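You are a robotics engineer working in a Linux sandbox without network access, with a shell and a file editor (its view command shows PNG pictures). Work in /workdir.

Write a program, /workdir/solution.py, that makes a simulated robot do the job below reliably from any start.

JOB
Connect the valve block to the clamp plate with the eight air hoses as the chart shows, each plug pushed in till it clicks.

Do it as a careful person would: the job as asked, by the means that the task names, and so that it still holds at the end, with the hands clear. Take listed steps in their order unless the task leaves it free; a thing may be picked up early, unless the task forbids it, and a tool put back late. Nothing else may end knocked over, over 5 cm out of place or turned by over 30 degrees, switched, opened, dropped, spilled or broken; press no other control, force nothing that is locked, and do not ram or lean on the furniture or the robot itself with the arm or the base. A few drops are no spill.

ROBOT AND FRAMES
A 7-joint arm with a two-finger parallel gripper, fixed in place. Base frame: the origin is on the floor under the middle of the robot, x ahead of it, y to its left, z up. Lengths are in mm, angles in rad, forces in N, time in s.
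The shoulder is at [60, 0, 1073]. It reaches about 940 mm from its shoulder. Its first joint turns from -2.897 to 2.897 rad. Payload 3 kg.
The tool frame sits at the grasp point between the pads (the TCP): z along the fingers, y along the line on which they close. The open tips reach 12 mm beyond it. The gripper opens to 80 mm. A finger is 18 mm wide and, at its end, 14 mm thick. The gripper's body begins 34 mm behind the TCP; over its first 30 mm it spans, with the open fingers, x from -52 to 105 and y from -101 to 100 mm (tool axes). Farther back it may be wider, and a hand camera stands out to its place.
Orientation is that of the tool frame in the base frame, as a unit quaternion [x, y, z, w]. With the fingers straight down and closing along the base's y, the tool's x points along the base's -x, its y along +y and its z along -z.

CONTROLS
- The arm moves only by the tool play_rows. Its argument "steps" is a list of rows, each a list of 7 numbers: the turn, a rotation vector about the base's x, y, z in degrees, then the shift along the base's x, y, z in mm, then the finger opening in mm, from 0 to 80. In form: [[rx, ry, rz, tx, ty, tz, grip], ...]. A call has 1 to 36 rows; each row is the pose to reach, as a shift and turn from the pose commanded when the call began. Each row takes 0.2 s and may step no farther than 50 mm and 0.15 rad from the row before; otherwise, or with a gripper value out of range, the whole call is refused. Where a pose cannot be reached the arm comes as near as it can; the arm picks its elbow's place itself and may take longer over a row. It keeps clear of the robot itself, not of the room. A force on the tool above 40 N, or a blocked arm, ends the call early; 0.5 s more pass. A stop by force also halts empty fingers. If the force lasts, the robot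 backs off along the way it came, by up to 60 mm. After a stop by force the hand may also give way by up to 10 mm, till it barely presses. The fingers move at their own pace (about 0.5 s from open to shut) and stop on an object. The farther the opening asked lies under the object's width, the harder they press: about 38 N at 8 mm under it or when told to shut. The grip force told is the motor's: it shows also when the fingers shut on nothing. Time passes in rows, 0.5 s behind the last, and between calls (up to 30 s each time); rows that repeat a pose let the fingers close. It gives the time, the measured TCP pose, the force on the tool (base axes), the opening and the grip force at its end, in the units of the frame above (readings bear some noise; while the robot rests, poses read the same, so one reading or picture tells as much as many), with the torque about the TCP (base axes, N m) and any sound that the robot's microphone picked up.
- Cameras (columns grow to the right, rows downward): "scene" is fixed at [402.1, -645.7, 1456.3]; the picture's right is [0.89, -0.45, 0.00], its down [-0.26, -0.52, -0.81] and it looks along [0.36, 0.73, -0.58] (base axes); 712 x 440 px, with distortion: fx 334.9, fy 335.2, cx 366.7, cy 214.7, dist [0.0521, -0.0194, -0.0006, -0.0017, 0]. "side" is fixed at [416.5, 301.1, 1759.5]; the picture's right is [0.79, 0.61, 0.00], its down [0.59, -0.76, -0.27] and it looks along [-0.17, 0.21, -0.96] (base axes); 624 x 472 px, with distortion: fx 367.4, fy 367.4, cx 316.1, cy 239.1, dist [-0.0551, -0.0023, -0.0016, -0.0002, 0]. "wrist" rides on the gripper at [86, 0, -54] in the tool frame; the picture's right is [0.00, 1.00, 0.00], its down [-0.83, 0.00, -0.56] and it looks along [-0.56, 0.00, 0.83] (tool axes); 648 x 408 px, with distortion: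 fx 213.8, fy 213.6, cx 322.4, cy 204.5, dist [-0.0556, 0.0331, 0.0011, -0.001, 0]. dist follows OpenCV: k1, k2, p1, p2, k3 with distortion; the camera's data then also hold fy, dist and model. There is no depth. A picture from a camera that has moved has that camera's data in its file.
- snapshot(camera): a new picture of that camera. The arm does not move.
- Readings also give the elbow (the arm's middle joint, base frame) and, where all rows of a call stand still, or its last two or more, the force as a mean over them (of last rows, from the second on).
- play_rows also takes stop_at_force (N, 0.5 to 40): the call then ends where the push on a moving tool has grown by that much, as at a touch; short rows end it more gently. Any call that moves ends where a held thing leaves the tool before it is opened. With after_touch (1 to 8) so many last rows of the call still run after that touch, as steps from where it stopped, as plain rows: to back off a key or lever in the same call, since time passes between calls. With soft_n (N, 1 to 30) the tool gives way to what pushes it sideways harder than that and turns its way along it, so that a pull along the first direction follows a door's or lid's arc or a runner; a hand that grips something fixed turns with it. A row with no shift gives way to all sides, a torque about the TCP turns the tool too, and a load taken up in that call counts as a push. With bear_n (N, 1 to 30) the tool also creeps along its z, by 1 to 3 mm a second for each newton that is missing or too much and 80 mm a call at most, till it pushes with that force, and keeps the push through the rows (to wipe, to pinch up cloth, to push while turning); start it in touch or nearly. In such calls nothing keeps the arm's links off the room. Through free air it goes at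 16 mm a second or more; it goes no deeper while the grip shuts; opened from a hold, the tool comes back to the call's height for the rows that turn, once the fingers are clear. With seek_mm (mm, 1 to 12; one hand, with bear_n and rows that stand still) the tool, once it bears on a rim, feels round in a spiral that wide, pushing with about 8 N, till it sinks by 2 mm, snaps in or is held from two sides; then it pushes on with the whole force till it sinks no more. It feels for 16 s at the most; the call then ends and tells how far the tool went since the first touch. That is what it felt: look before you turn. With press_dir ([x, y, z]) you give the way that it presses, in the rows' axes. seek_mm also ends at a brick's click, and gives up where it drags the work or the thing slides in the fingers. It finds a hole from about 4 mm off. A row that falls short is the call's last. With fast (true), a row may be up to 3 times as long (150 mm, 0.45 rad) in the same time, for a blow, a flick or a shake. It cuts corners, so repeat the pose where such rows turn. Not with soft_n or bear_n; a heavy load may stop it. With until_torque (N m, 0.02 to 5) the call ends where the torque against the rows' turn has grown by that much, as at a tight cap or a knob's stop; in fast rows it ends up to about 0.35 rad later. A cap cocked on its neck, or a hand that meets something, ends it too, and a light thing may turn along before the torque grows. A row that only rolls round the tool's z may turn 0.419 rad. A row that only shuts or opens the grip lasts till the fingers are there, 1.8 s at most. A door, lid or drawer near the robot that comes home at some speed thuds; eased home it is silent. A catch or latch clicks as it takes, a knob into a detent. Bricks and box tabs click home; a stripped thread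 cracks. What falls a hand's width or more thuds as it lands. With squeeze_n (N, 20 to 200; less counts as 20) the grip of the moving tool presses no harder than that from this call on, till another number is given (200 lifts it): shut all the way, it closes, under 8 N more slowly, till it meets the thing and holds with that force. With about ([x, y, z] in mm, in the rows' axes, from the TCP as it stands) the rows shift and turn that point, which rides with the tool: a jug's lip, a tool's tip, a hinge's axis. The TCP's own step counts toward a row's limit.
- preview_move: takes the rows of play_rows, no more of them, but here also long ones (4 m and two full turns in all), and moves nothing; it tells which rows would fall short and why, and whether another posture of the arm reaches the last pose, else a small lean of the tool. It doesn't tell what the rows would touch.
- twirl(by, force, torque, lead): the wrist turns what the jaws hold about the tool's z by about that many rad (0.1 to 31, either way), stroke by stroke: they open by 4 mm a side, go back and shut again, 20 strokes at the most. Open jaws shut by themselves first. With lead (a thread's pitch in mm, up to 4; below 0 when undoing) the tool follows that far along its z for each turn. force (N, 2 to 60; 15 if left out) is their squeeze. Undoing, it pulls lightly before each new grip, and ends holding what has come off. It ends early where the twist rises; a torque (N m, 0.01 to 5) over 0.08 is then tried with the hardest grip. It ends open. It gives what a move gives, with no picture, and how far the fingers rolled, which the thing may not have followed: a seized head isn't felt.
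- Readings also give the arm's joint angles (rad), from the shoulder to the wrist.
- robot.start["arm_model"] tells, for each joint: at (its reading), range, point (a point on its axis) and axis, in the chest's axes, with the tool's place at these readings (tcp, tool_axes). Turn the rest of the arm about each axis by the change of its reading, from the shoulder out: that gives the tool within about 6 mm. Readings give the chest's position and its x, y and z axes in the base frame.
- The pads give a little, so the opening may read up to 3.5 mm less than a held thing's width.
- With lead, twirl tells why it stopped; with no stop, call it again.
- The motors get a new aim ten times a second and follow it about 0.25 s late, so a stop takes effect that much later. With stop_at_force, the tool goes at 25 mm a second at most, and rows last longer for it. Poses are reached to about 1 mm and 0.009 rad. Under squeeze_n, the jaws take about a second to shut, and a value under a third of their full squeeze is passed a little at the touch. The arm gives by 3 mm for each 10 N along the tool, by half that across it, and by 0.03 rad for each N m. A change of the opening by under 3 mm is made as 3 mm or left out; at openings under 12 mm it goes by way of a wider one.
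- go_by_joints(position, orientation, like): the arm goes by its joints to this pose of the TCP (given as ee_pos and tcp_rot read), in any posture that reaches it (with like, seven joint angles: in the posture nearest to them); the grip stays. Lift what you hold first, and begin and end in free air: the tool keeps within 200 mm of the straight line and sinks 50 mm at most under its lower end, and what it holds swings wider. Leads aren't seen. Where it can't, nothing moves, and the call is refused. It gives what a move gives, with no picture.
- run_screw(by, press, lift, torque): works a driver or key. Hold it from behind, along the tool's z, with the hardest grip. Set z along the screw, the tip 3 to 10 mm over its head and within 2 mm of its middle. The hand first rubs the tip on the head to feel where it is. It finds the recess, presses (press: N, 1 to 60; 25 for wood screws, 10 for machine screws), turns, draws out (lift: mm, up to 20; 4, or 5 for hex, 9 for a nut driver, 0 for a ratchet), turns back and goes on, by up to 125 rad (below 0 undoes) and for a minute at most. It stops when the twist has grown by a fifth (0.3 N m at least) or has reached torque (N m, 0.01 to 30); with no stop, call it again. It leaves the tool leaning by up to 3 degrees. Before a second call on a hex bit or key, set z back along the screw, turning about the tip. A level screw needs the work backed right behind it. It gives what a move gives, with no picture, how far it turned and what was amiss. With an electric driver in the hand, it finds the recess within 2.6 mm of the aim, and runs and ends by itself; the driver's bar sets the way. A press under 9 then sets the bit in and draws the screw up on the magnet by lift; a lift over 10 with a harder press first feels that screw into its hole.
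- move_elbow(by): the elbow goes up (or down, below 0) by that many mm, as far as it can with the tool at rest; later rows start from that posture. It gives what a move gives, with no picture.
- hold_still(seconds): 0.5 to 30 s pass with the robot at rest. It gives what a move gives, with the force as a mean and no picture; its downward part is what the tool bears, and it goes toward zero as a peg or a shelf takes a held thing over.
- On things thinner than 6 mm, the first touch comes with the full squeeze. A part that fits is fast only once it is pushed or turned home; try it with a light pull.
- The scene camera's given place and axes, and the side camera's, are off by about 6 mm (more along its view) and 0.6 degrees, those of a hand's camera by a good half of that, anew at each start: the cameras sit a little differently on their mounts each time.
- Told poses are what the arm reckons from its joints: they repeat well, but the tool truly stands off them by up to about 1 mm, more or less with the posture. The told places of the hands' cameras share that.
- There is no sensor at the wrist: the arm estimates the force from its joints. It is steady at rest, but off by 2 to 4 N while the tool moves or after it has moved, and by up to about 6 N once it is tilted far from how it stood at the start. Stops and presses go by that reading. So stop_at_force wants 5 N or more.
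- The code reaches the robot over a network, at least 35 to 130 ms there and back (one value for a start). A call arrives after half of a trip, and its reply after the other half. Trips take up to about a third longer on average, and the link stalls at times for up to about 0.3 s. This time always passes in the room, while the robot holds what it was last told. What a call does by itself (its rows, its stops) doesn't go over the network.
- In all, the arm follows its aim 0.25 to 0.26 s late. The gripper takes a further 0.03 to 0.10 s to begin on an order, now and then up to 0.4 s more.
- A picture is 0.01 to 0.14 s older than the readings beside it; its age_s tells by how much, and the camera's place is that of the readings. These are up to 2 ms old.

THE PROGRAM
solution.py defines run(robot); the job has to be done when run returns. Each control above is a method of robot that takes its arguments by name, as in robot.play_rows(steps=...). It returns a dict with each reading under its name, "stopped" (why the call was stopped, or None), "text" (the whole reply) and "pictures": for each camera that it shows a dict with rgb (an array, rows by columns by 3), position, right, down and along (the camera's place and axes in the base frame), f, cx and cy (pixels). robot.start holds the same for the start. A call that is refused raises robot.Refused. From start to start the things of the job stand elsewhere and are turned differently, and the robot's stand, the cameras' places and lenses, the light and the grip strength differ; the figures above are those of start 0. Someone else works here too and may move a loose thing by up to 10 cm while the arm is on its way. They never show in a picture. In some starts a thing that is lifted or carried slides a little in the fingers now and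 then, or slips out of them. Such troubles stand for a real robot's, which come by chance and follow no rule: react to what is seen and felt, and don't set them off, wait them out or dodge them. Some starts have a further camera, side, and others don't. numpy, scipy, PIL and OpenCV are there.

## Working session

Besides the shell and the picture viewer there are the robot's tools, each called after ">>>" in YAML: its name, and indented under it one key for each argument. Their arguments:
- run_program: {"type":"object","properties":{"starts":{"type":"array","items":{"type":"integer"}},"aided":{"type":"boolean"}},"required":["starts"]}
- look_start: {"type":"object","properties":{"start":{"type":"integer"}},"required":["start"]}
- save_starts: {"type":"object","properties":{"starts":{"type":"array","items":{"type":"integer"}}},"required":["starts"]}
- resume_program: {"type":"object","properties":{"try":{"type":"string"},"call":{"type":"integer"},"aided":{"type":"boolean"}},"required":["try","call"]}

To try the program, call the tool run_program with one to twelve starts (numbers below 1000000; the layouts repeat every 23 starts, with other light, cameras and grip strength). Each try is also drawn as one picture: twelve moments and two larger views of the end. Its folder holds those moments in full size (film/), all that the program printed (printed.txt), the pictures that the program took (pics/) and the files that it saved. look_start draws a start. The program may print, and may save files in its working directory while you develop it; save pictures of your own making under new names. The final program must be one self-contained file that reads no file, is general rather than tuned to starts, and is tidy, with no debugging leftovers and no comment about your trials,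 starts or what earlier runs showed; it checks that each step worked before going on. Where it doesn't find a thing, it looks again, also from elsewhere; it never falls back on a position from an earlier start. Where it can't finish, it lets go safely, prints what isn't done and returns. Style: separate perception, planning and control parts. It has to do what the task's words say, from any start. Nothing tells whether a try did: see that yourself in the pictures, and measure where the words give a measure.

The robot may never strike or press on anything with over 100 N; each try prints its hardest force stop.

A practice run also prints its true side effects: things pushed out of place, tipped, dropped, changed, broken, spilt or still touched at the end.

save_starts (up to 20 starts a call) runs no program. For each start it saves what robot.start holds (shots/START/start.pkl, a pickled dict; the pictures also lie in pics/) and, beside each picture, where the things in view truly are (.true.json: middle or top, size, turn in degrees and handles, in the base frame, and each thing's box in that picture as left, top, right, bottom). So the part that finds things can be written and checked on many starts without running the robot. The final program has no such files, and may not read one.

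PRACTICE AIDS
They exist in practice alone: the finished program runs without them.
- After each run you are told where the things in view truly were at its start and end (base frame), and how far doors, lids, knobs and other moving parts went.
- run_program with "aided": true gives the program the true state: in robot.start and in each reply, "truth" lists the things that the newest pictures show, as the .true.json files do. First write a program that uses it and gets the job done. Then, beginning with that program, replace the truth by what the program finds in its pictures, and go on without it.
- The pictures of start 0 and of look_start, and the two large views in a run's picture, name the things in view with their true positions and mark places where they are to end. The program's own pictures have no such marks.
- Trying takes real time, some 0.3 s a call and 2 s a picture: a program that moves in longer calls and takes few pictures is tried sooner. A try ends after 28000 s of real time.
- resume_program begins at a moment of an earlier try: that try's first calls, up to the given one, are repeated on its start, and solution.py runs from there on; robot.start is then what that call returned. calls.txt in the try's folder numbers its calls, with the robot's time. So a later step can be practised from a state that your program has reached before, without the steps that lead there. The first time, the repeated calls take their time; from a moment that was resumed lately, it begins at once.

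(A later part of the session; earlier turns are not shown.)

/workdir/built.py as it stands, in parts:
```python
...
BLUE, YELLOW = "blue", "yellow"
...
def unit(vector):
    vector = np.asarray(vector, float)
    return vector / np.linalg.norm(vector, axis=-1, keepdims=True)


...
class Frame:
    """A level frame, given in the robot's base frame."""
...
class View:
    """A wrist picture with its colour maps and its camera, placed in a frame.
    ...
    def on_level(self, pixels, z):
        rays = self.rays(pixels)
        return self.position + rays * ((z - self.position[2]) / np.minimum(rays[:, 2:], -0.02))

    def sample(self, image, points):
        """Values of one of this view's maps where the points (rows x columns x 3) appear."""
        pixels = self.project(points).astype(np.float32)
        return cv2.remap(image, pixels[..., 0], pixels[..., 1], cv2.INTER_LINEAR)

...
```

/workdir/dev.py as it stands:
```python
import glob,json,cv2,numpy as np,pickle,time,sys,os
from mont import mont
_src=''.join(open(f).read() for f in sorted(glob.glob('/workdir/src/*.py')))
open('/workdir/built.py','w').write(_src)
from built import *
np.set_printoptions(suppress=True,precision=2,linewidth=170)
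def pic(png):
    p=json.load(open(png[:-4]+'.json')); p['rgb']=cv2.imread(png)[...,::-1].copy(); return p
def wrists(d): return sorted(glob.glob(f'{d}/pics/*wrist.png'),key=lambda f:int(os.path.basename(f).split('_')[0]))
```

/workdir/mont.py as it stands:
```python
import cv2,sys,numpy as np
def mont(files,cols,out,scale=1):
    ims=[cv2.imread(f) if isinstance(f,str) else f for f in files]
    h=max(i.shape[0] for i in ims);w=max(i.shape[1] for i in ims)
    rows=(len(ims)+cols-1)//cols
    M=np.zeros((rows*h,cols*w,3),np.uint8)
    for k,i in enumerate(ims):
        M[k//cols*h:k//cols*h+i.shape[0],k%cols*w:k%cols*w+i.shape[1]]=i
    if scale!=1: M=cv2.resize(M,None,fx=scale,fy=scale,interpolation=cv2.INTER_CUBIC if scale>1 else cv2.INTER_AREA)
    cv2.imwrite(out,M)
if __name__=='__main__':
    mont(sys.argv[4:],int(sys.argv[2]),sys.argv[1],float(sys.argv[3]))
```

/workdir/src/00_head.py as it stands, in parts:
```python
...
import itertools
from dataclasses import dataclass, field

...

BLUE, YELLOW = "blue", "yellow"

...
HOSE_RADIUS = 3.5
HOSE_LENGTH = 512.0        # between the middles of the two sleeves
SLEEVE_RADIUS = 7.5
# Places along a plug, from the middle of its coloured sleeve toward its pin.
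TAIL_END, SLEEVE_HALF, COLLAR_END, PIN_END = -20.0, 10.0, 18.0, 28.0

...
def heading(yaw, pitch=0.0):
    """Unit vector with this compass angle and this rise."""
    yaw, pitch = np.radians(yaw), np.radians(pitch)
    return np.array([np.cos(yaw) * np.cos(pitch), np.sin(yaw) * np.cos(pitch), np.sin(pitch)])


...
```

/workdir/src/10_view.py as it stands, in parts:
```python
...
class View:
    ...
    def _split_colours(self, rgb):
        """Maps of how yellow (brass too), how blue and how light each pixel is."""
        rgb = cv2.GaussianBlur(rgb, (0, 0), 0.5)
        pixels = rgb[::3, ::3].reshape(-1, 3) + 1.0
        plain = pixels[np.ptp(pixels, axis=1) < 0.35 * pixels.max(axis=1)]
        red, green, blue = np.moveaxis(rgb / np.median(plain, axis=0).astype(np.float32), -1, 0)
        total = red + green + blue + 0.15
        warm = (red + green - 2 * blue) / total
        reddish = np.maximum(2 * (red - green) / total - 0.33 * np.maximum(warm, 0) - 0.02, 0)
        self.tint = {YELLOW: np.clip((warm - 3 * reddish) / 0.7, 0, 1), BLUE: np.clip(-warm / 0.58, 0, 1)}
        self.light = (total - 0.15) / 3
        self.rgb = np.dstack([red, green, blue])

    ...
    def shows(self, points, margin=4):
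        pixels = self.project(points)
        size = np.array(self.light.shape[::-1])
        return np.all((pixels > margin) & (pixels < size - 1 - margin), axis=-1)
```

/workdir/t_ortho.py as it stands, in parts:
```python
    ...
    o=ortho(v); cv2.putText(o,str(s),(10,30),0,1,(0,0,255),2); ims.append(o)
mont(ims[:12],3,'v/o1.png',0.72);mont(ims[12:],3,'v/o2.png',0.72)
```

View /workdir/v/close.png

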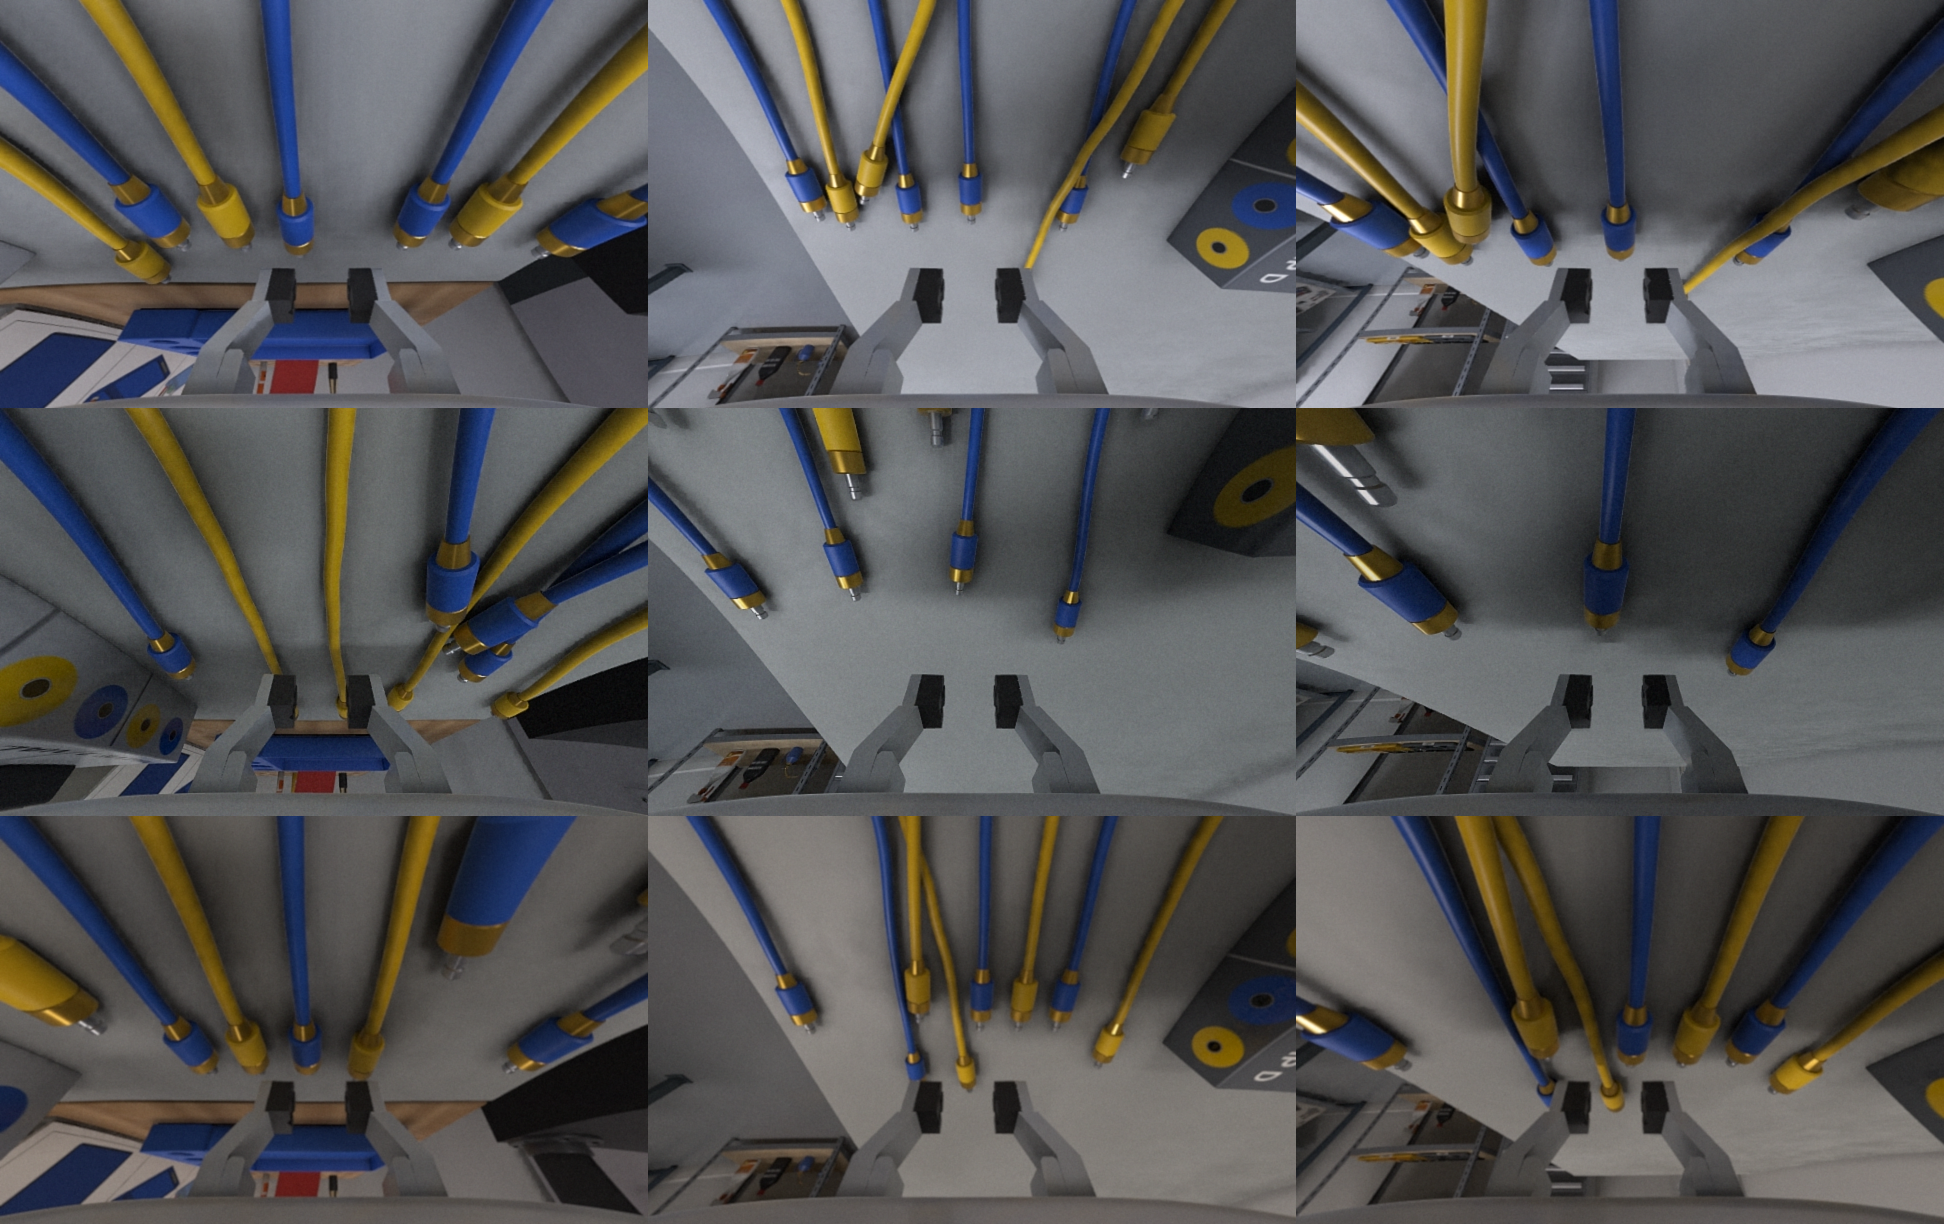

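```bash
cd /workdir; cat > t_dims.py <<'E'
from dev import *
cal=pickle.load(open('cal.pkl','rb'))
def load(s):
    b,m=cal[s]; fr=Frame(b[0].first-[0,0,30],b[0].yaw)
    return [View(pic(f),fr,m) for f in wrists(f'sv/{s}')],fr
ims=[]
for s,k,px in [(5,12,(848-648,440-408)),(5,12,(962-648,550-408)),(1,12,(1150-648,130)),(22,13,(1325-1296,1030-816))]:
    V,fr=load(s); v=V[k]; p=v.on_level([px],7.5)[0]
    X,Y=np.meshgrid(np.arange(-40,40,.1),np.arange(15,-15,-.1))
    a=np.array([1.,0,0]); n=unit(np.cross(a,p-v.position)); 
    P=p+X[...,None]*a+Y[...,None]*n
    o=np.clip(v.sample(v.rgb,P)*170,0,255).astype(np.uint8)[...,::-1].copy()
    for t in range(0,800,50): cv2.line(o,(t,0),(t,12 if t%100 else 25),(0,0,255))
    for t in range(0,300,50): cv2.line(o,(0,t),(12,t),(0,0,255))
    print(p,v.position,np.degrees(np.arccos(unit(p-v.position)@a))); ims.append(o)
mont(ims,2,'v/dims.png')
V,fr=load(8)
mont([wrists('sv/8')[k] for k in (4,5,6,7)],2,'v/blk.png',1.4)
for k in (4,5,6,7,8): print(k,V[k].position)
E
python3 t_dims.py; python3 -c "
import json;t=json.load(open('/workdir/shots/6/pics/000_scene.true.json'));t=t['things'] if isinstance(t,dict) else t
for x in t[:6]: print(x)"
```

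```text
[ 537.85 -175.99    7.5 ] [ 549.04 -118.64  133.84] 94.6109440259561
[ 590.1 -123.5    7.5] [ 549.04 -118.64  133.84] 72.0072147769432
[486.97 -63.25   7.5 ] [ 455.1 -166.1  129.3] 78.69189071157956
[ 531.35 -284.75    7.5 ] [ 457.65 -158.44   65.61] 62.07247326416396
4 [  94.76 -148.25  157.2 ]
5 [ 413.89 -163.26  147.05]
6 [ 428.46 -168.76  161.47]
7 [  81.5  -165.93  168.84]
8 [ 254.35 -164.5   243.67]
{'name': 'blue air hose', 'centre': [353.0, 364.0, 744.0], 'corners': [[116.0, 370.0, 747.0], [116.0, 370.0, 747.0], [591.0, 358.0, 747.0], [591.0, 358.0, 747.0]], 'top_z': 748.0, 'box': [300, 155, 495, 184]}
{'name': 'blue hose plug', 'centre': [94.0, 371.0, 747.0], 'size': [15.0, 15.0, 48.0], 'yaw': -92.0, 'tilt': 90, 'foot_top_z': [740.0, 755.0], 'box': [494, 181, 516, 188]}
{'name': 'blue hose plug', 'centre': [613.0, 358.0, 747.0], 'size': [15.0, 15.0, 48.0], 'yaw': -93.0, 'tilt': 90, 'foot_top_z': [740.0, 755.0], 'box': [280, 151, 300, 159]}
{'name': 'yellow air hose', 'centre': [380.0, 406.0, 744.0], 'corners': [[142.0, 406.0, 747.0], [142.0, 406.0, 747.0], [618.0, 406.0, 747.0], [618.0, 406.0, 747.0]], 'top_z': 748.0, 'box': [285, 172, 483, 198]}
{'name': 'yellow hose plug', 'centre': [120.0, 406.0, 747.0], 'size': [15.0, 15.0, 48.0], 'yaw': -92.0, 'tilt': 90, 'foot_top_z': [740.0, 755.0], 'box': [483, 194, 504, 201]}
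{'name': 'yellow hose plug', 'centre': [640.0, 406.0, 747.0], 'size': [15.0, 15.0, 48.0], 'yaw': -91.0, 'tilt': 90, 'foot_top_z': [740.0, 755.0], 'box': [265, 169, 286, 176]}
```

View /workdir/v/dims.png

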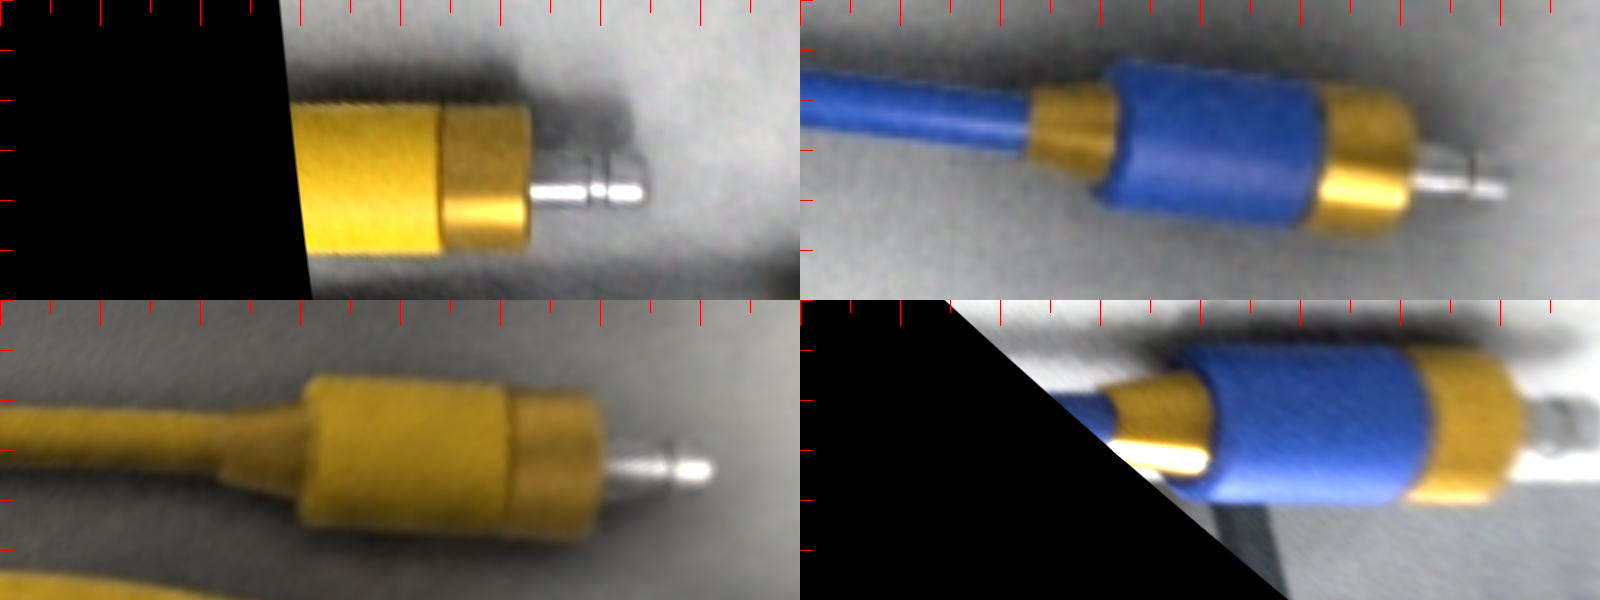

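View /workdir/v/blk.png

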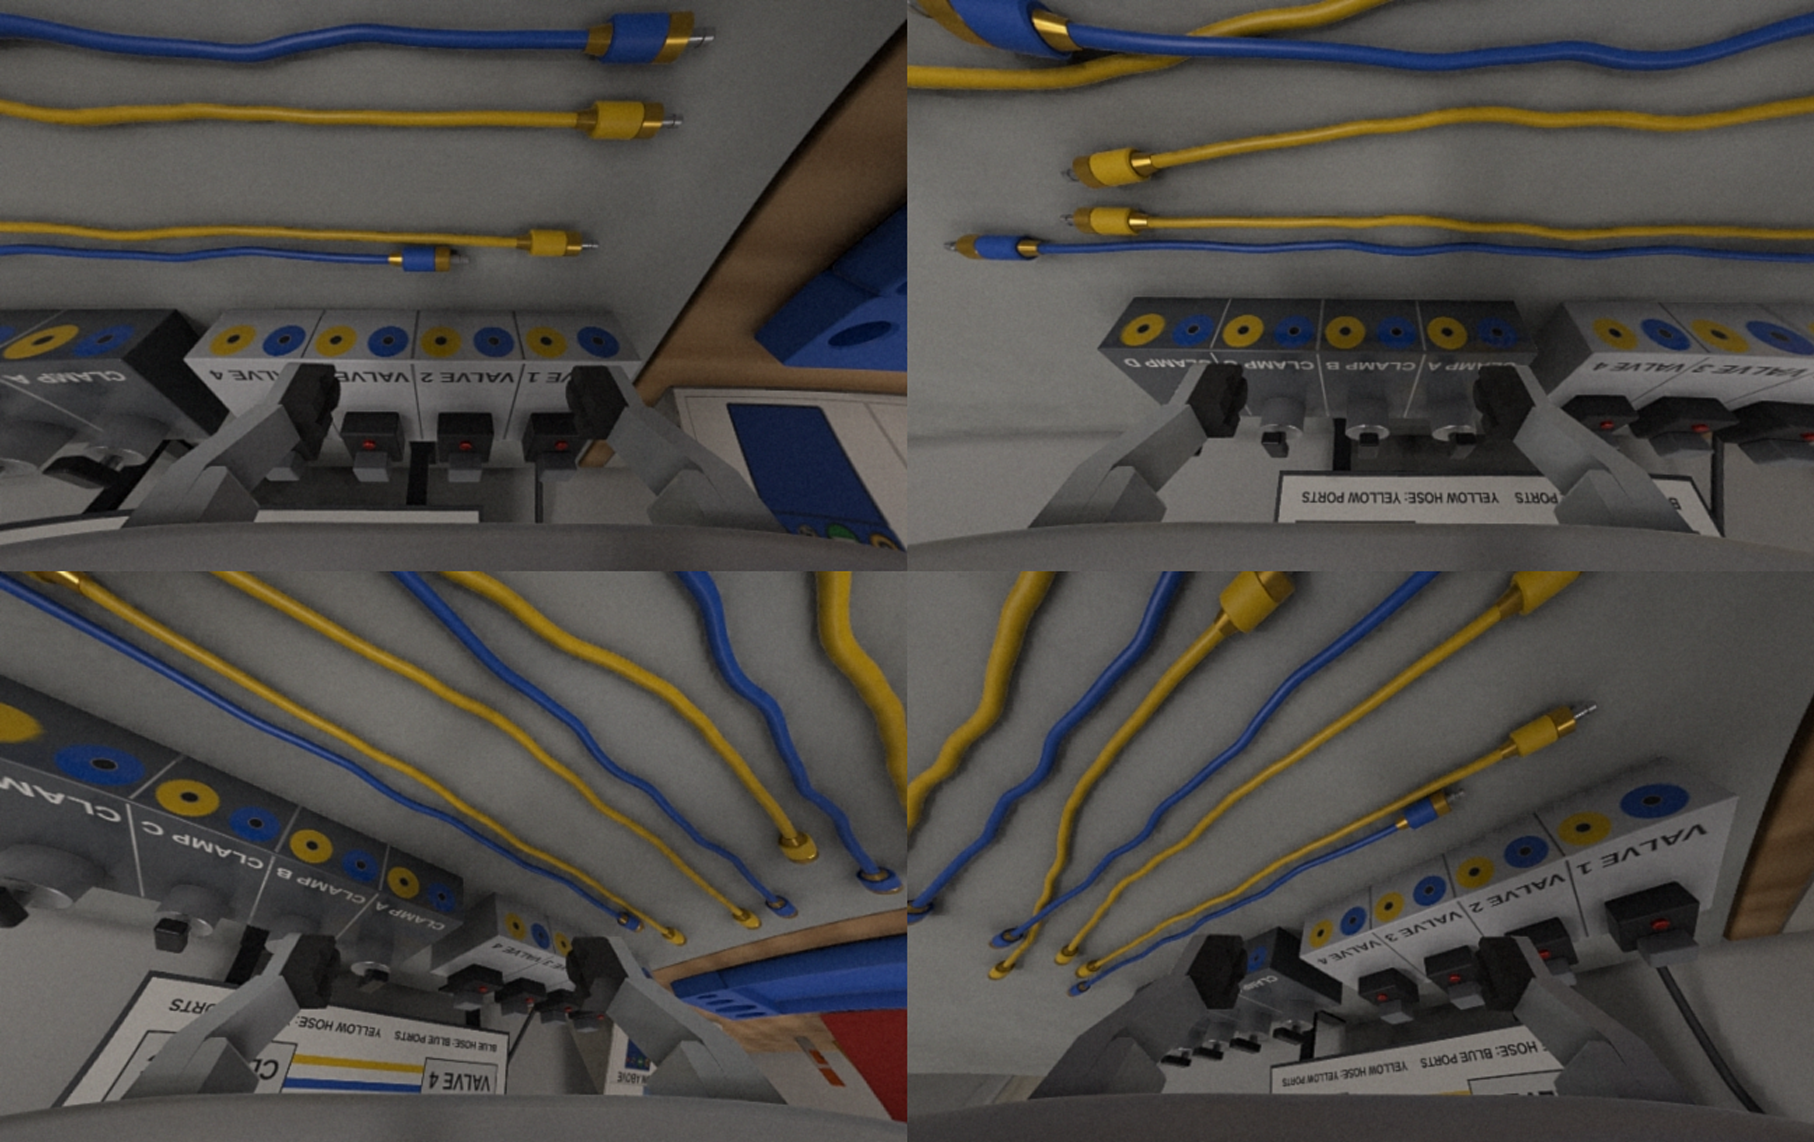

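```bash
cd /workdir; cat > t_dims2.py <<'E'
from dev import *
cal=pickle.load(open('cal.pkl','rb'))
def load(s):
    b,m=cal[s]; fr=Frame(b[0].first-[0,0,30],b[0].yaw)
    return [View(pic(f),fr,m) for f in wrists(f'sv/{s}')],fr
V,fr=load(8)
ims=[]
# side-on rectification: plane x=const through a solenoid / clamp
for k,x in [(7,221),(11,17),(6,337),(11,541)]:
    v=V[k]
    Y,Z=np.meshgrid(np.arange(-20,200,.25),np.arange(130,-10,-.25))
    P=np.dstack([np.full_like(Y,x),Y,Z])
    o=np.clip(v.sample(v.rgb,P)*190,0,255).astype(np.uint8)[...,::-1].copy()
    for y in range(0,200,20): cv2.line(o,((y+20)*4,0),((y+20)*4,560),(0,0,255) if y%100==0 else (0,160,0))
    for z in range(0,130,20): cv2.line(o,(0,(130-z)*4),(880,(130-z)*4),(0,0,255) if z%100==0 else (0,160,0))
    ims.append(o); print(v.position)
mont(ims,2,'v/dims.png',0.8)
E
python3 t_dims2.py
```

```text
[  81.5  -165.93  168.84]
[ 253.81 -244.52  205.54]
[ 428.46 -168.76  161.47]
[ 253.81 -244.52  205.54]
```

View /workdir/v/dims.png

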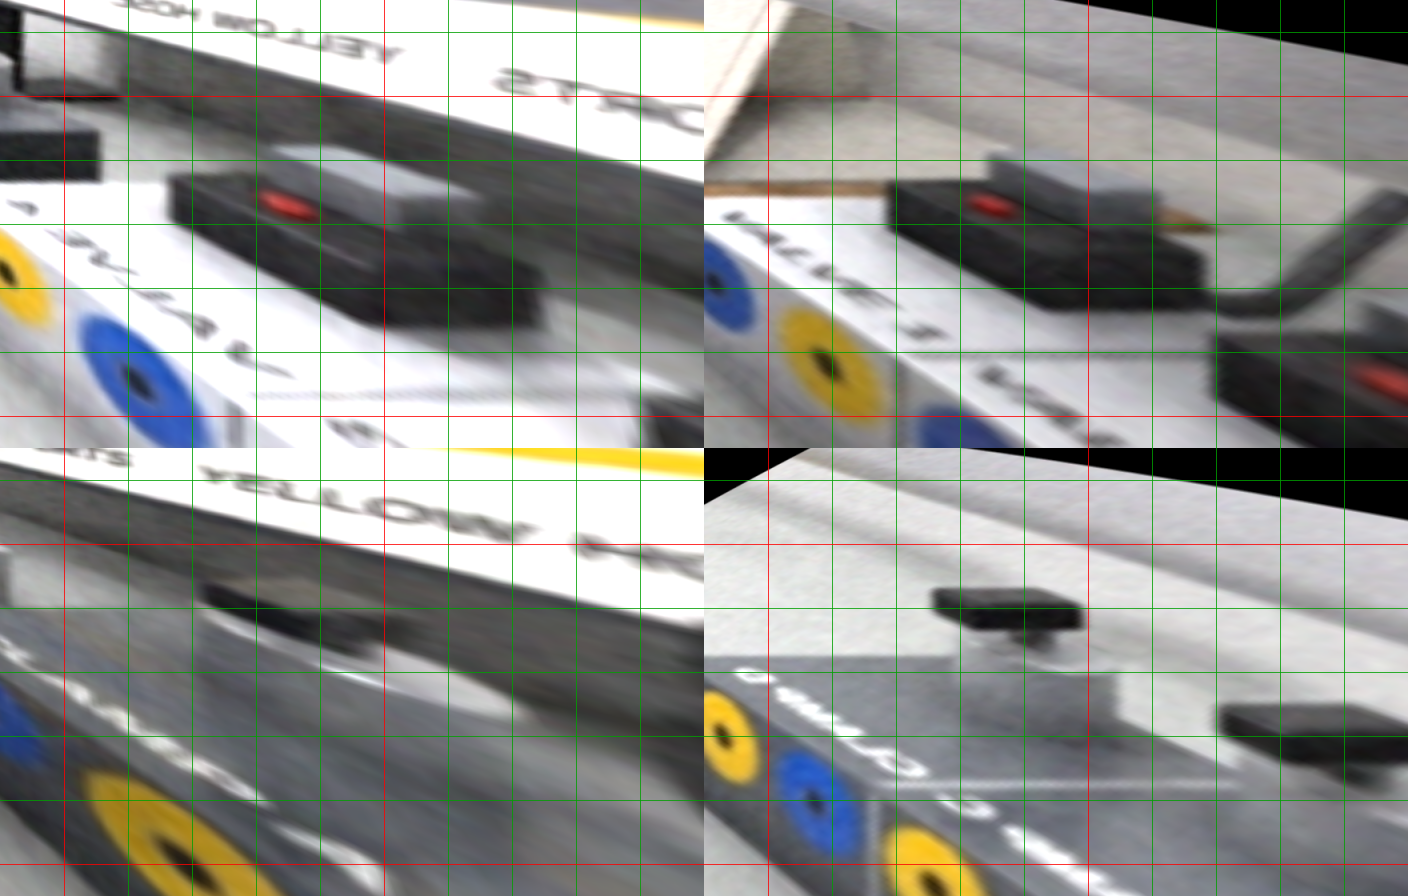

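```bash
cd /workdir; cat > t_hue.py <<'E'
from dev import *
ims=[]
for s,k,box in [(1,2,(0,60,260,230)),(1,12,(100,80,360,250)),(7,2,(0,90,260,260)),(7,12,(330,60,590,230)),(10,2,(380,40,640,210)),(18,2,(0,100,260,270))]:
    v=View(pic(wrists(f'sv/{s}')[k])); r,g,b=np.moveaxis(cv2.GaussianBlur(v.rgb,(0,0),0.6),-1,0)
    h=(r-g)/np.maximum(r-b,.05); m=v.tint[YELLOW]>.6
    h0=np.median(h[m]); print(s,k,h0,np.percentile(h[m],[5,25,75,90,97]))
    x0,y0,x1,y1=box
    a=np.clip(v.rgb*150,0,255).astype(np.uint8)[y0:y1,x0:x1,::-1]
    c=cv2.applyColorMap(np.clip((h-h0+.05)/.2*255,0,255).astype(np.uint8),cv2.COLORMAP_JET); c[v.tint[YELLOW]<.4]=0
    ims+= [a,c[y0:y1,x0:x1]]
mont(ims,4,'v/hue.png',1.8)
E
python3 t_hue.py
```

```text
1 2 0.2614464 [0.24 0.25 0.27 0.28 0.32]
1 12 0.27333093 [0.24 0.26 0.29 0.32 0.34]
7 2 0.26687062 [0.24 0.26 0.28 0.3  0.33]
7 12 0.27148676 [0.24 0.26 0.29 0.32 0.33]
10 2 0.26693586 [0.24 0.26 0.28 0.29 0.31]
18 2 0.26522312 [0.24 0.26 0.27 0.28 0.32]
```

View /workdir/v/hue.png

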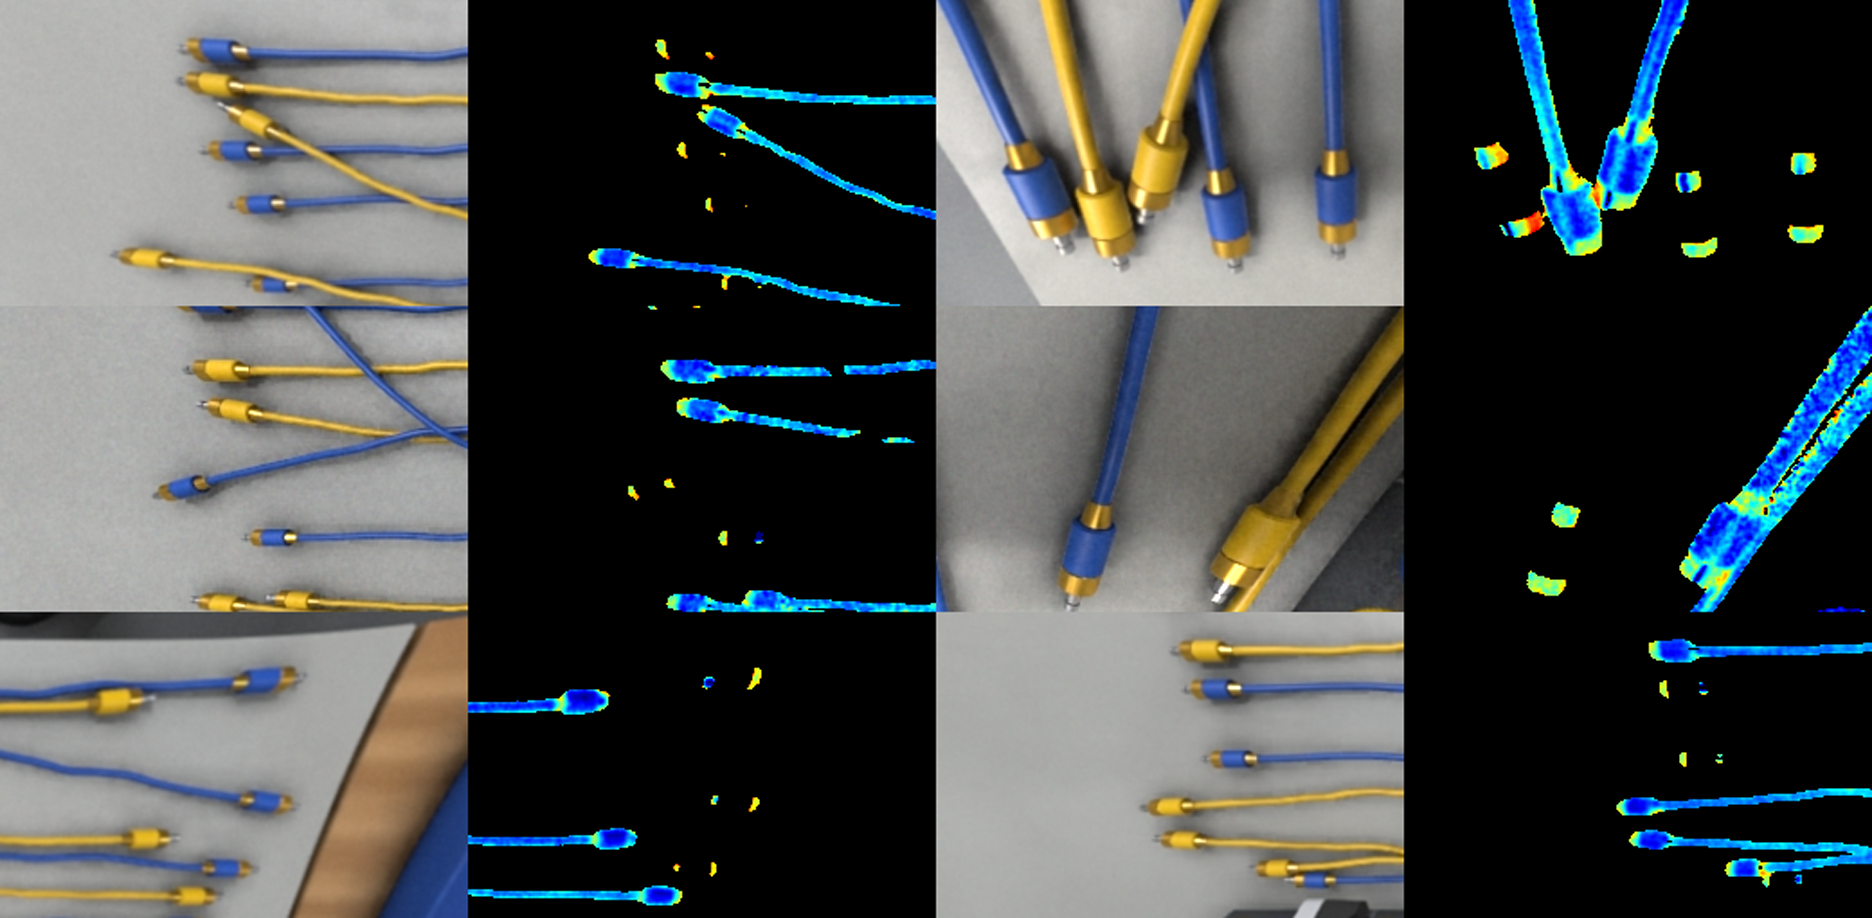

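```bash
cd /workdir; python3 - <<'E'
import re
s=open('src/00_head.py').read()
s=s.replace('BLUE, YELLOW = "blue", "yellow"','BLUE, YELLOW, BRASS = "blue", "yellow", "brass"')
s=s.replace('HOSE_LENGTH = 512.0        # between the middles of the two sleeves','HOSE_LENGTH = 472.0        # between its two plugs')
s=s.replace('-20.0, 10.0, 18.0, 28.0','-18.0, 10.0, 18.5, 30.0')
s=s.replace('from dataclasses import dataclass, field','from dataclasses import dataclass, field, replace')
open('src/00_head.py','w').write(s)
s=open('src/10_view.py').read()
s=s.replace('''        self.light = (total - 0.15) / 3
''','''        hue = cv2.GaussianBlur(red - green, (0, 0), 0.6) / np.maximum(cv2.GaussianBlur(red - blue, (0, 0), 0.6), 0.05)
        usual_hue = np.median(np.r_[hue[self.tint[YELLOW] > 0.6], np.full(50, 0.265)])
        self.tint[BRASS] = np.clip((hue - np.float32(usual_hue)) / 0.05, 0, 1) * self.tint[YELLOW]
        self.light = (total - 0.15) / 3
''').replace('"""Maps of how yellow (brass too), how blue and how light each pixel is."""','"""Maps of how yellow (brass too), how blue, how brassy and how light each pixel is."""')
open('src/10_view.py','w').write(s)
E
cat > src/40_plugs.py <<'E'


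# ======================================================================================
# Perception: plugs
# ======================================================================================

@dataclass
class Plug:
    """The middle of a plug's sleeve, the way its pin points, and how well it was seen (0 to 1)."""
    colour: str
    place: np.ndarray
    yaw: float
    pitch: float = 0.0
    match: float = 0.0

    @property
    def axis(self):
        return heading(self.yaw, self.pitch)

    def at(self, along):
        return self.place + np.multiply.outer(along, self.axis)


# A plug from back to front: start, end, radius, and whether that part is coloured or brass.
PLUG_PARTS = [(-40.0, TAIL_END, HOSE_RADIUS, 1, 0), (TAIL_END, -SLEEVE_HALF, 4.4, 0, 1),
              (-SLEEVE_HALF, SLEEVE_HALF, SLEEVE_RADIUS, 1, 0), (SLEEVE_HALF, COLLAR_END, 7.2, 0, 1),
              (COLLAR_END, PIN_END, 3.0, 0, 0)]
PATCH_ALONG, PATCH_ACROSS = np.meshgrid(np.arange(-32.0, 34.1), np.arange(-12.0, 12.1))


def plug_patch(plug, view):
    """A grid of points in the plane through the plug's axis that faces the camera."""
    across = unit(np.cross(plug.axis, plug.place - view.position))
    return plug.at(PATCH_ALONG) + PATCH_ACROSS[..., None] * across


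def plug_maps(plug, view):
    return view.tint[plug.colour], view.tint[BRASS if plug.colour == YELLOW else YELLOW]


def expected_patches(plug, view):
    """How the patch should look in the plug's two maps, and how much each cell counts."""
    coloured, brass, body = np.zeros((3,) + PATCH_ALONG.shape)
    sight = plug.place - view.position
    lengthwise = sight @ plug.axis
    sideways = max(np.linalg.norm(np.cross(sight, plug.axis)), 0.3 * abs(lengthwise))
    for start, end, radius, is_coloured, is_brass in PLUG_PARTS[::-1 if lengthwise > 0 else 1]:
        bulge = np.sqrt(np.maximum(radius ** 2 - PATCH_ACROSS ** 2, 0)) / sideways
        inside = np.minimum(PATCH_ALONG - start + bulge * abs(lengthwise + start),
                            end - PATCH_ALONG + bulge * abs(lengthwise + end))
        cover = np.clip(inside + 0.5, 0, 1) * np.clip(radius - np.abs(PATCH_ACROSS) + 0.5, 0, 1)
        coloured += cover * (max(is_coloured, is_brass * (plug.colour == YELLOW)) - coloured)
        brass += cover * (0.75 * is_brass - brass)
        body = np.maximum(body, cover)
    blur = 0.3 + 0.9 * np.linalg.norm(sight) / view.focal[0]
    expected = [cv2.GaussianBlur(patch, (0, 0), blur) for patch in (coloured, brass)]
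    near = np.clip(3 * cv2.GaussianBlur(body, (0, 0), 1.5 + blur), 0, 1)
    return np.array(expected), np.array([near, 0.8 * cv2.GaussianBlur(body, (0, 0), blur)])


def seen_patches(plug, view):
    points = plug_patch(plug, view)
    return np.array([view.sample(image, points) for image in plug_maps(plug, view)])


def plug_match(plug, view, model=None):
    """Correlation of what is seen with what is expected."""
    expected, weights = model or expected_patches(plug, view)
    a, b = (weights * (patch - np.average(patch, axis=(1, 2), weights=weights ** 2)[:, None, None])
            for patch in (expected, seen_patches(plug, view)))
    return float((a * b).sum() / np.sqrt((a * a).sum() * ((b * b).sum() + 5.0)))


def fit_plug(plug, views, leeway=(20.0, 20.0, 0.01, 20.0, 0.01), rounds=2):
    """The pose that best explains the views.

    leeway tells how far the truth may be from the given plug: along it, across it, upward,
    in yaw and in pitch.
    """
    views = [view for view in views if view.shows(plug.at([TAIL_END, COLLAR_END])).all()]
    if not views:
        return replace(plug, match=0.0)
    leeway = np.array(leeway)
    free = np.flatnonzero(leeway > 0.05)
    level = np.array([heading(plug.yaw), heading(plug.yaw + 90), [0, 0, 1]])

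    def moved(x):
        return replace(plug, place=plug.place + x[:3] @ level, yaw=plug.yaw + x[3], pitch=plug.pitch + x[4])

    def misfit(x):
        return np.concatenate([(weights * (seen_patches(moved(x), view) - expected)).ravel()
                               for view, (expected, weights) in zip(views, models)])

    x = np.zeros(5)
    for _ in range(rounds):
        models = [expected_patches(moved(x), view) for view in views]
        for _ in range(5):
            errors = misfit(x)
            slopes = np.array([misfit(x + step) - misfit(x - step) for step in 0.5 * np.eye(5)[free]])
            trusted = slopes / (1 + (errors / 0.4) ** 2)
            stiffness = 1.0 / leeway[free] ** 2
            step = np.linalg.solve(trusted @ slopes.T + np.diag(stiffness + 0.01),
                                   -trusted @ errors - stiffness * x[free])
            x[free] += np.clip(step, -4, 4)
            if np.abs(step).max() < 0.05:
                break
    found = moved(x)
    return replace(found, match=float(np.mean([plug_match(found, view) for view in views])))


def level_grid(xs, ys, z):
    x, y = np.meshgrid(xs, ys)
    return np.dstack([x, y, np.full_like(x, z)])


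def find_plugs(views, grid, wanted=None):
    """The plugs that lie within a grid of 1 mm cells; the first view leads the search."""
    view = views[0]
    found = []
    for colour in [wanted] if wanted else [BLUE, YELLOW]:
        mask = (view.sample(view.tint[colour], grid) > 0.55).astype(np.uint8)
        depth = cv2.GaussianBlur(cv2.distanceTransform(mask, cv2.DIST_L2, 5), (0, 0), 1.5)
        peaks = np.argwhere((depth == ndimage.maximum_filter(depth, 7)) & (depth > 3.9) & (depth < 14))
        seeds = []
        for point in sorted(map(tuple, peaks), key=lambda peak: -depth[peak]):
            if all(np.linalg.norm(grid[point] - seed) > 8 for seed in seeds):
                seeds.append(grid[point])
        for seed in seeds[:40]:
            guesses = []
            for yaw in np.arange(0.0, 360.0, 18.0):
                plug = Plug(colour, seed, yaw)
                model = expected_patches(plug, view)
                for shift in (-9.0, -4.5, 0.0, 4.5):
                    guess = replace(plug, place=plug.at(shift))
                    guesses.append(replace(guess, match=plug_match(guess, view, model)))
            best = max(guesses, key=lambda guess: guess.match)
            if best.match > 0.35:
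                found.append(fit_plug(best, views))
    distinct = []
    for plug in sorted(found, key=lambda plug: -plug.match):
        if all(plug.colour != other.colour or np.linalg.norm(plug.at(4.0) - other.at(4.0)) > 12 for other in distinct):
            distinct.append(plug)
    return distinct
E
cat > t_plugs.py <<'E'
from dev import *
cal=pickle.load(open('cal.pkl','rb'))
def ortho(v,z=7.5):
    return np.clip(v.sample(v.rgb,level_grid(np.arange(-160,740,1.),np.arange(60,-360,-1.),z))*150,0,255).astype(np.uint8)[...,::-1].copy()
def px(p): return (int(round(p[0]+160)),int(round(60-p[1])))
if __name__=='__main__':
  ims=[];out={}
  for s in range(23):
    b,m=cal[s]; fr=Frame(b[0].first-[0,0,30],b[0].yaw)
    v=View(pic(wrists(f'sv/{s}')[2]),fr,m); t=time.time()
    P=find_plugs([v],level_grid(np.arange(-130,720,1.),np.arange(-330,-2,1.),7.5)); out[s]=P
    print(s,'%.1fs'%(time.time()-t),*[np.array([p.match for p in P if p.colour==c]) for c in (BLUE,YELLOW)])
    o=ortho(v); cv2.putText(o,str(s),(10,30),0,1,(0,0,255),2); ims.append(o)
    for p in P: cv2.arrowedLine(o,px(p.place),px(p.at(35)),(0,0,255) if p.match>.6 else (0,160,0),2)
  pickle.dump(out,open('plugs.pkl','wb'))
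  mont(ims[:12],3,'v/o1.png',0.72);mont(ims[12:],3,'v/o2.png',0.72)
E
python3 t_plugs.py
```

```text
0 1.0s [0.92 0.92 0.92 0.92 0.91 0.91 0.91 0.9 ] [0.94 0.94 0.91 0.91 0.91 0.89 0.88 0.77 0.61 0.57 0.56 0.5 ]
1 1.0s [0.93 0.93 0.92 0.91 0.91 0.9  0.9  0.77] [0.94 0.94 0.94 0.92 0.91 0.89 0.88 0.86 0.61 0.61]
2 0.9s [0.92 0.92 0.91 0.91 0.91 0.9  0.9  0.88] [0.94 0.93 0.93 0.93 0.91 0.9  0.88 0.86 0.75 0.61]
3 0.9s [0.93 0.92 0.92 0.92 0.92 0.91 0.91 0.91] [0.95 0.95 0.94 0.92 0.92 0.92 0.91 0.64 0.61]
4 0.9s [0.92 0.91 0.91 0.91 0.9  0.89 0.89 0.88] [0.94 0.93 0.92 0.91 0.9  0.89 0.89 0.88]
5 1.3s [0.92 0.92 0.91 0.91 0.91 0.91 0.9  0.8  0.56 0.55 0.53 0.52] [0.94 0.94 0.93 0.92 0.92 0.9  0.9  0.  ]
6 0.8s [0.92 0.92 0.91 0.91 0.91 0.9  0.9  0.9 ] [0.94 0.94 0.91 0.91 0.9  0.9  0.9  0.9 ]
7 1.4s [0.93 0.93 0.93 0.93 0.92 0.91 0.91 0.84 0.58 0.51] [0.95 0.95 0.94 0.92 0.92 0.91 0.74 0.7  0.66 0.6  0.55 0.54]
8 1.2s [0.92 0.92 0.92 0.91 0.91 0.91 0.9  0.89] [0.94 0.94 0.94 0.94 0.94 0.93 0.91 0.9 ]
9 1.3s [0.92 0.92 0.92 0.91 0.91 0.9  0.9  0.9  0.61 0.6 ] [0.95 0.95 0.94 0.94 0.91 0.91 0.91 0.9 ]
10 1.0s [0.92 0.91 0.91 0.91 0.9  0.9  0.89 0.88 0.61 0.53] [0.94 0.94 0.93 0.92 0.92 0.91 0.9  0.89 0.66 0.57]
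11 0.9s [0.93 0.92 0.92 0.92 0.91 0.91 0.91 0.88] [0.95 0.94 0.94 0.94 0.94 0.92 0.92 0.91]
12 0.9s [0.93 0.91 0.91 0.91 0.91 0.9  0.9  0.9 ] [0.94 0.93 0.93 0.91 0.9  0.9  0.89 0.83]
13 0.9s [0.93 0.93 0.93 0.92 0.91 0.9  0.9  0.9 ] [0.95 0.94 0.94 0.94 0.93 0.91 0.91 0.85]
14 1.0s [0.92 0.92 0.92 0.92 0.91 0.9  0.9  0.9 ] [0.93 0.93 0.93 0.91 0.91 0.91 0.9  0.89]
15 1.1s [0.93 0.92 0.91 0.91 0.91 0.89 0.89 0.87 0.63 0.51] [0.95 0.94 0.91 0.91 0.91 0.91 0.9  0.9 ]
16 0.9s [0.93 0.93 0.93 0.93 0.91 0.91 0.91 0.91] [0.95 0.94 0.94 0.94 0.92 0.91 0.89 0.88]
17 1.2s [0.93 0.93 0.93 0.93 0.91 0.91 0.91 0.9 ] [0.95 0.95 0.95 0.94 0.94 0.92 0.9  0.84 0.58 0.51]
18 1.1s [0.93 0.92 0.92 0.92 0.91 0.9  0.9  0.9 ] [0.95 0.94 0.94 0.94 0.92 0.91 0.91 0.87 0.65 0.59 0.59 0.46]
19 1.2s [0.92 0.92 0.92 0.91 0.91 0.91 0.9  0.86 0.63 0.63 0.6  0.59 0.56] [0.94 0.94 0.93 0.92 0.92 0.92 0.91 0.91]
20 0.9s [0.92 0.92 0.92 0.91 0.9  0.9  0.89 0.89] [0.94 0.94 0.93 0.91 0.91 0.9  0.88 0.87]
21 0.8s [0.92 0.92 0.92 0.92 0.91 0.9  0.9  0.9 ] [0.94 0.94 0.94 0.93 0.91 0.9  0.9  0.89]
22 0.9s [0.92 0.92 0.9  0.9  0.89 0.89 0.88 0.88] [0.94 0.93 0.93 0.92 0.91 0.9  0.89 0.89 0.67 0.66]
```

```bash
cd /workdir; python3 - <<'E'
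s=open('src/40_plugs.py').read()
s=s.replace('''    return float((a * b).sum() / np.sqrt((a * a).sum() * ((b * b).sum() + 5.0)))''','''    ab, aa, bb = np.sum([a * b, a * a, b * b], axis=(2, 3))
    return float(np.mean(ab / np.sqrt(aa * (bb + 2.0))))''')
open('src/40_plugs.py','w').write(s)
E
python3 t_plugs.py
```

```text
0 1.1s [0.91 0.91 0.91 0.91 0.9  0.9  0.89 0.89] [0.89 0.88 0.81 0.8  0.8  0.79 0.77 0.74 0.47 0.41 0.37 0.35]
1 1.1s [0.9  0.9  0.89 0.88 0.87 0.87 0.86 0.77] [0.92 0.92 0.89 0.89 0.83 0.82 0.81 0.78 0.38]
2 0.9s [0.9  0.89 0.89 0.88 0.87 0.86 0.86 0.82] [0.91 0.9  0.89 0.82 0.82 0.81 0.79 0.74 0.6  0.33]
3 0.9s [0.91 0.91 0.91 0.91 0.91 0.9  0.9  0.89] [0.93 0.91 0.88 0.81 0.8  0.8  0.79 0.46]
4 1.2s [0.9  0.89 0.89 0.89 0.88 0.88 0.87 0.85] [0.9  0.84 0.8  0.79 0.78 0.77 0.76 0.72]
5 0.9s [0.91 0.9  0.9  0.9  0.9  0.89 0.89 0.81] [0.91 0.9  0.9  0.88 0.84 0.8  0.78 0.  ]
6 0.8s [0.91 0.9  0.89 0.89 0.89 0.88 0.88 0.87] [0.91 0.91 0.83 0.81 0.79 0.79 0.79 0.77]
7 1.1s [0.92 0.92 0.92 0.91 0.91 0.9  0.9  0.86 0.58 0.45] [0.93 0.92 0.91 0.83 0.82 0.82 0.71 0.7  0.54 0.51 0.39]
8 0.8s [0.91 0.91 0.9  0.9  0.9  0.89 0.89 0.87] [0.91 0.91 0.89 0.88 0.88 0.86 0.8  0.75]
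9 1.0s [0.91 0.91 0.91 0.9  0.9  0.89 0.89 0.88] [0.92 0.91 0.9  0.89 0.82 0.8  0.8  0.78]
10 1.2s [0.9  0.89 0.88 0.88 0.87 0.86 0.84 0.77 0.63] [0.91 0.9  0.89 0.83 0.81 0.78 0.76 0.75 0.56]
11 1.1s [0.91 0.91 0.91 0.91 0.9  0.9  0.89 0.86] [0.93 0.91 0.9  0.9  0.89 0.87 0.82 0.77]
12 0.9s [0.9  0.9  0.89 0.88 0.88 0.88 0.87 0.87] [0.89 0.89 0.84 0.79 0.79 0.78 0.76 0.74]
13 0.8s [0.91 0.91 0.91 0.91 0.9  0.9  0.9  0.9 ] [0.93 0.92 0.91 0.9  0.86 0.82 0.82 0.76]
14 1.2s [0.91 0.9  0.9  0.9  0.9  0.89 0.89 0.88] [0.86 0.83 0.83 0.81 0.79 0.77 0.75 0.72]
15 1.3s [0.91 0.9  0.9  0.89 0.89 0.88 0.87 0.85 0.54] [0.91 0.91 0.84 0.79 0.78 0.77 0.76 0.75]
16 1.1s [0.92 0.91 0.91 0.91 0.9  0.9  0.9  0.9 ] [0.93 0.91 0.91 0.9  0.82 0.8  0.77 0.73]
17 1.1s [0.92 0.92 0.91 0.91 0.9  0.9  0.9  0.89] [0.94 0.94 0.93 0.92 0.9  0.82 0.79 0.77 0.47 0.36]
18 1.0s [0.91 0.91 0.9  0.9  0.89 0.89 0.89 0.87] [0.93 0.93 0.92 0.9  0.84 0.84 0.84 0.78 0.43 0.37 0.36]
19 1.2s [0.91 0.91 0.9  0.9  0.9  0.89 0.89 0.87 0.68 0.52 0.49 0.48] [0.91 0.88 0.85 0.84 0.84 0.82 0.81 0.79]
20 0.8s [0.9  0.89 0.88 0.88 0.88 0.88 0.87 0.87] [0.91 0.88 0.87 0.83 0.82 0.81 0.79 0.75]
21 0.8s [0.91 0.91 0.91 0.9  0.9  0.89 0.89 0.87] [0.92 0.91 0.91 0.86 0.81 0.8  0.8  0.79]
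22 0.9s [0.89 0.89 0.89 0.88 0.87 0.86 0.86 0.86] [0.91 0.89 0.87 0.82 0.78 0.78 0.76 0.74 0.48 0.45]
```

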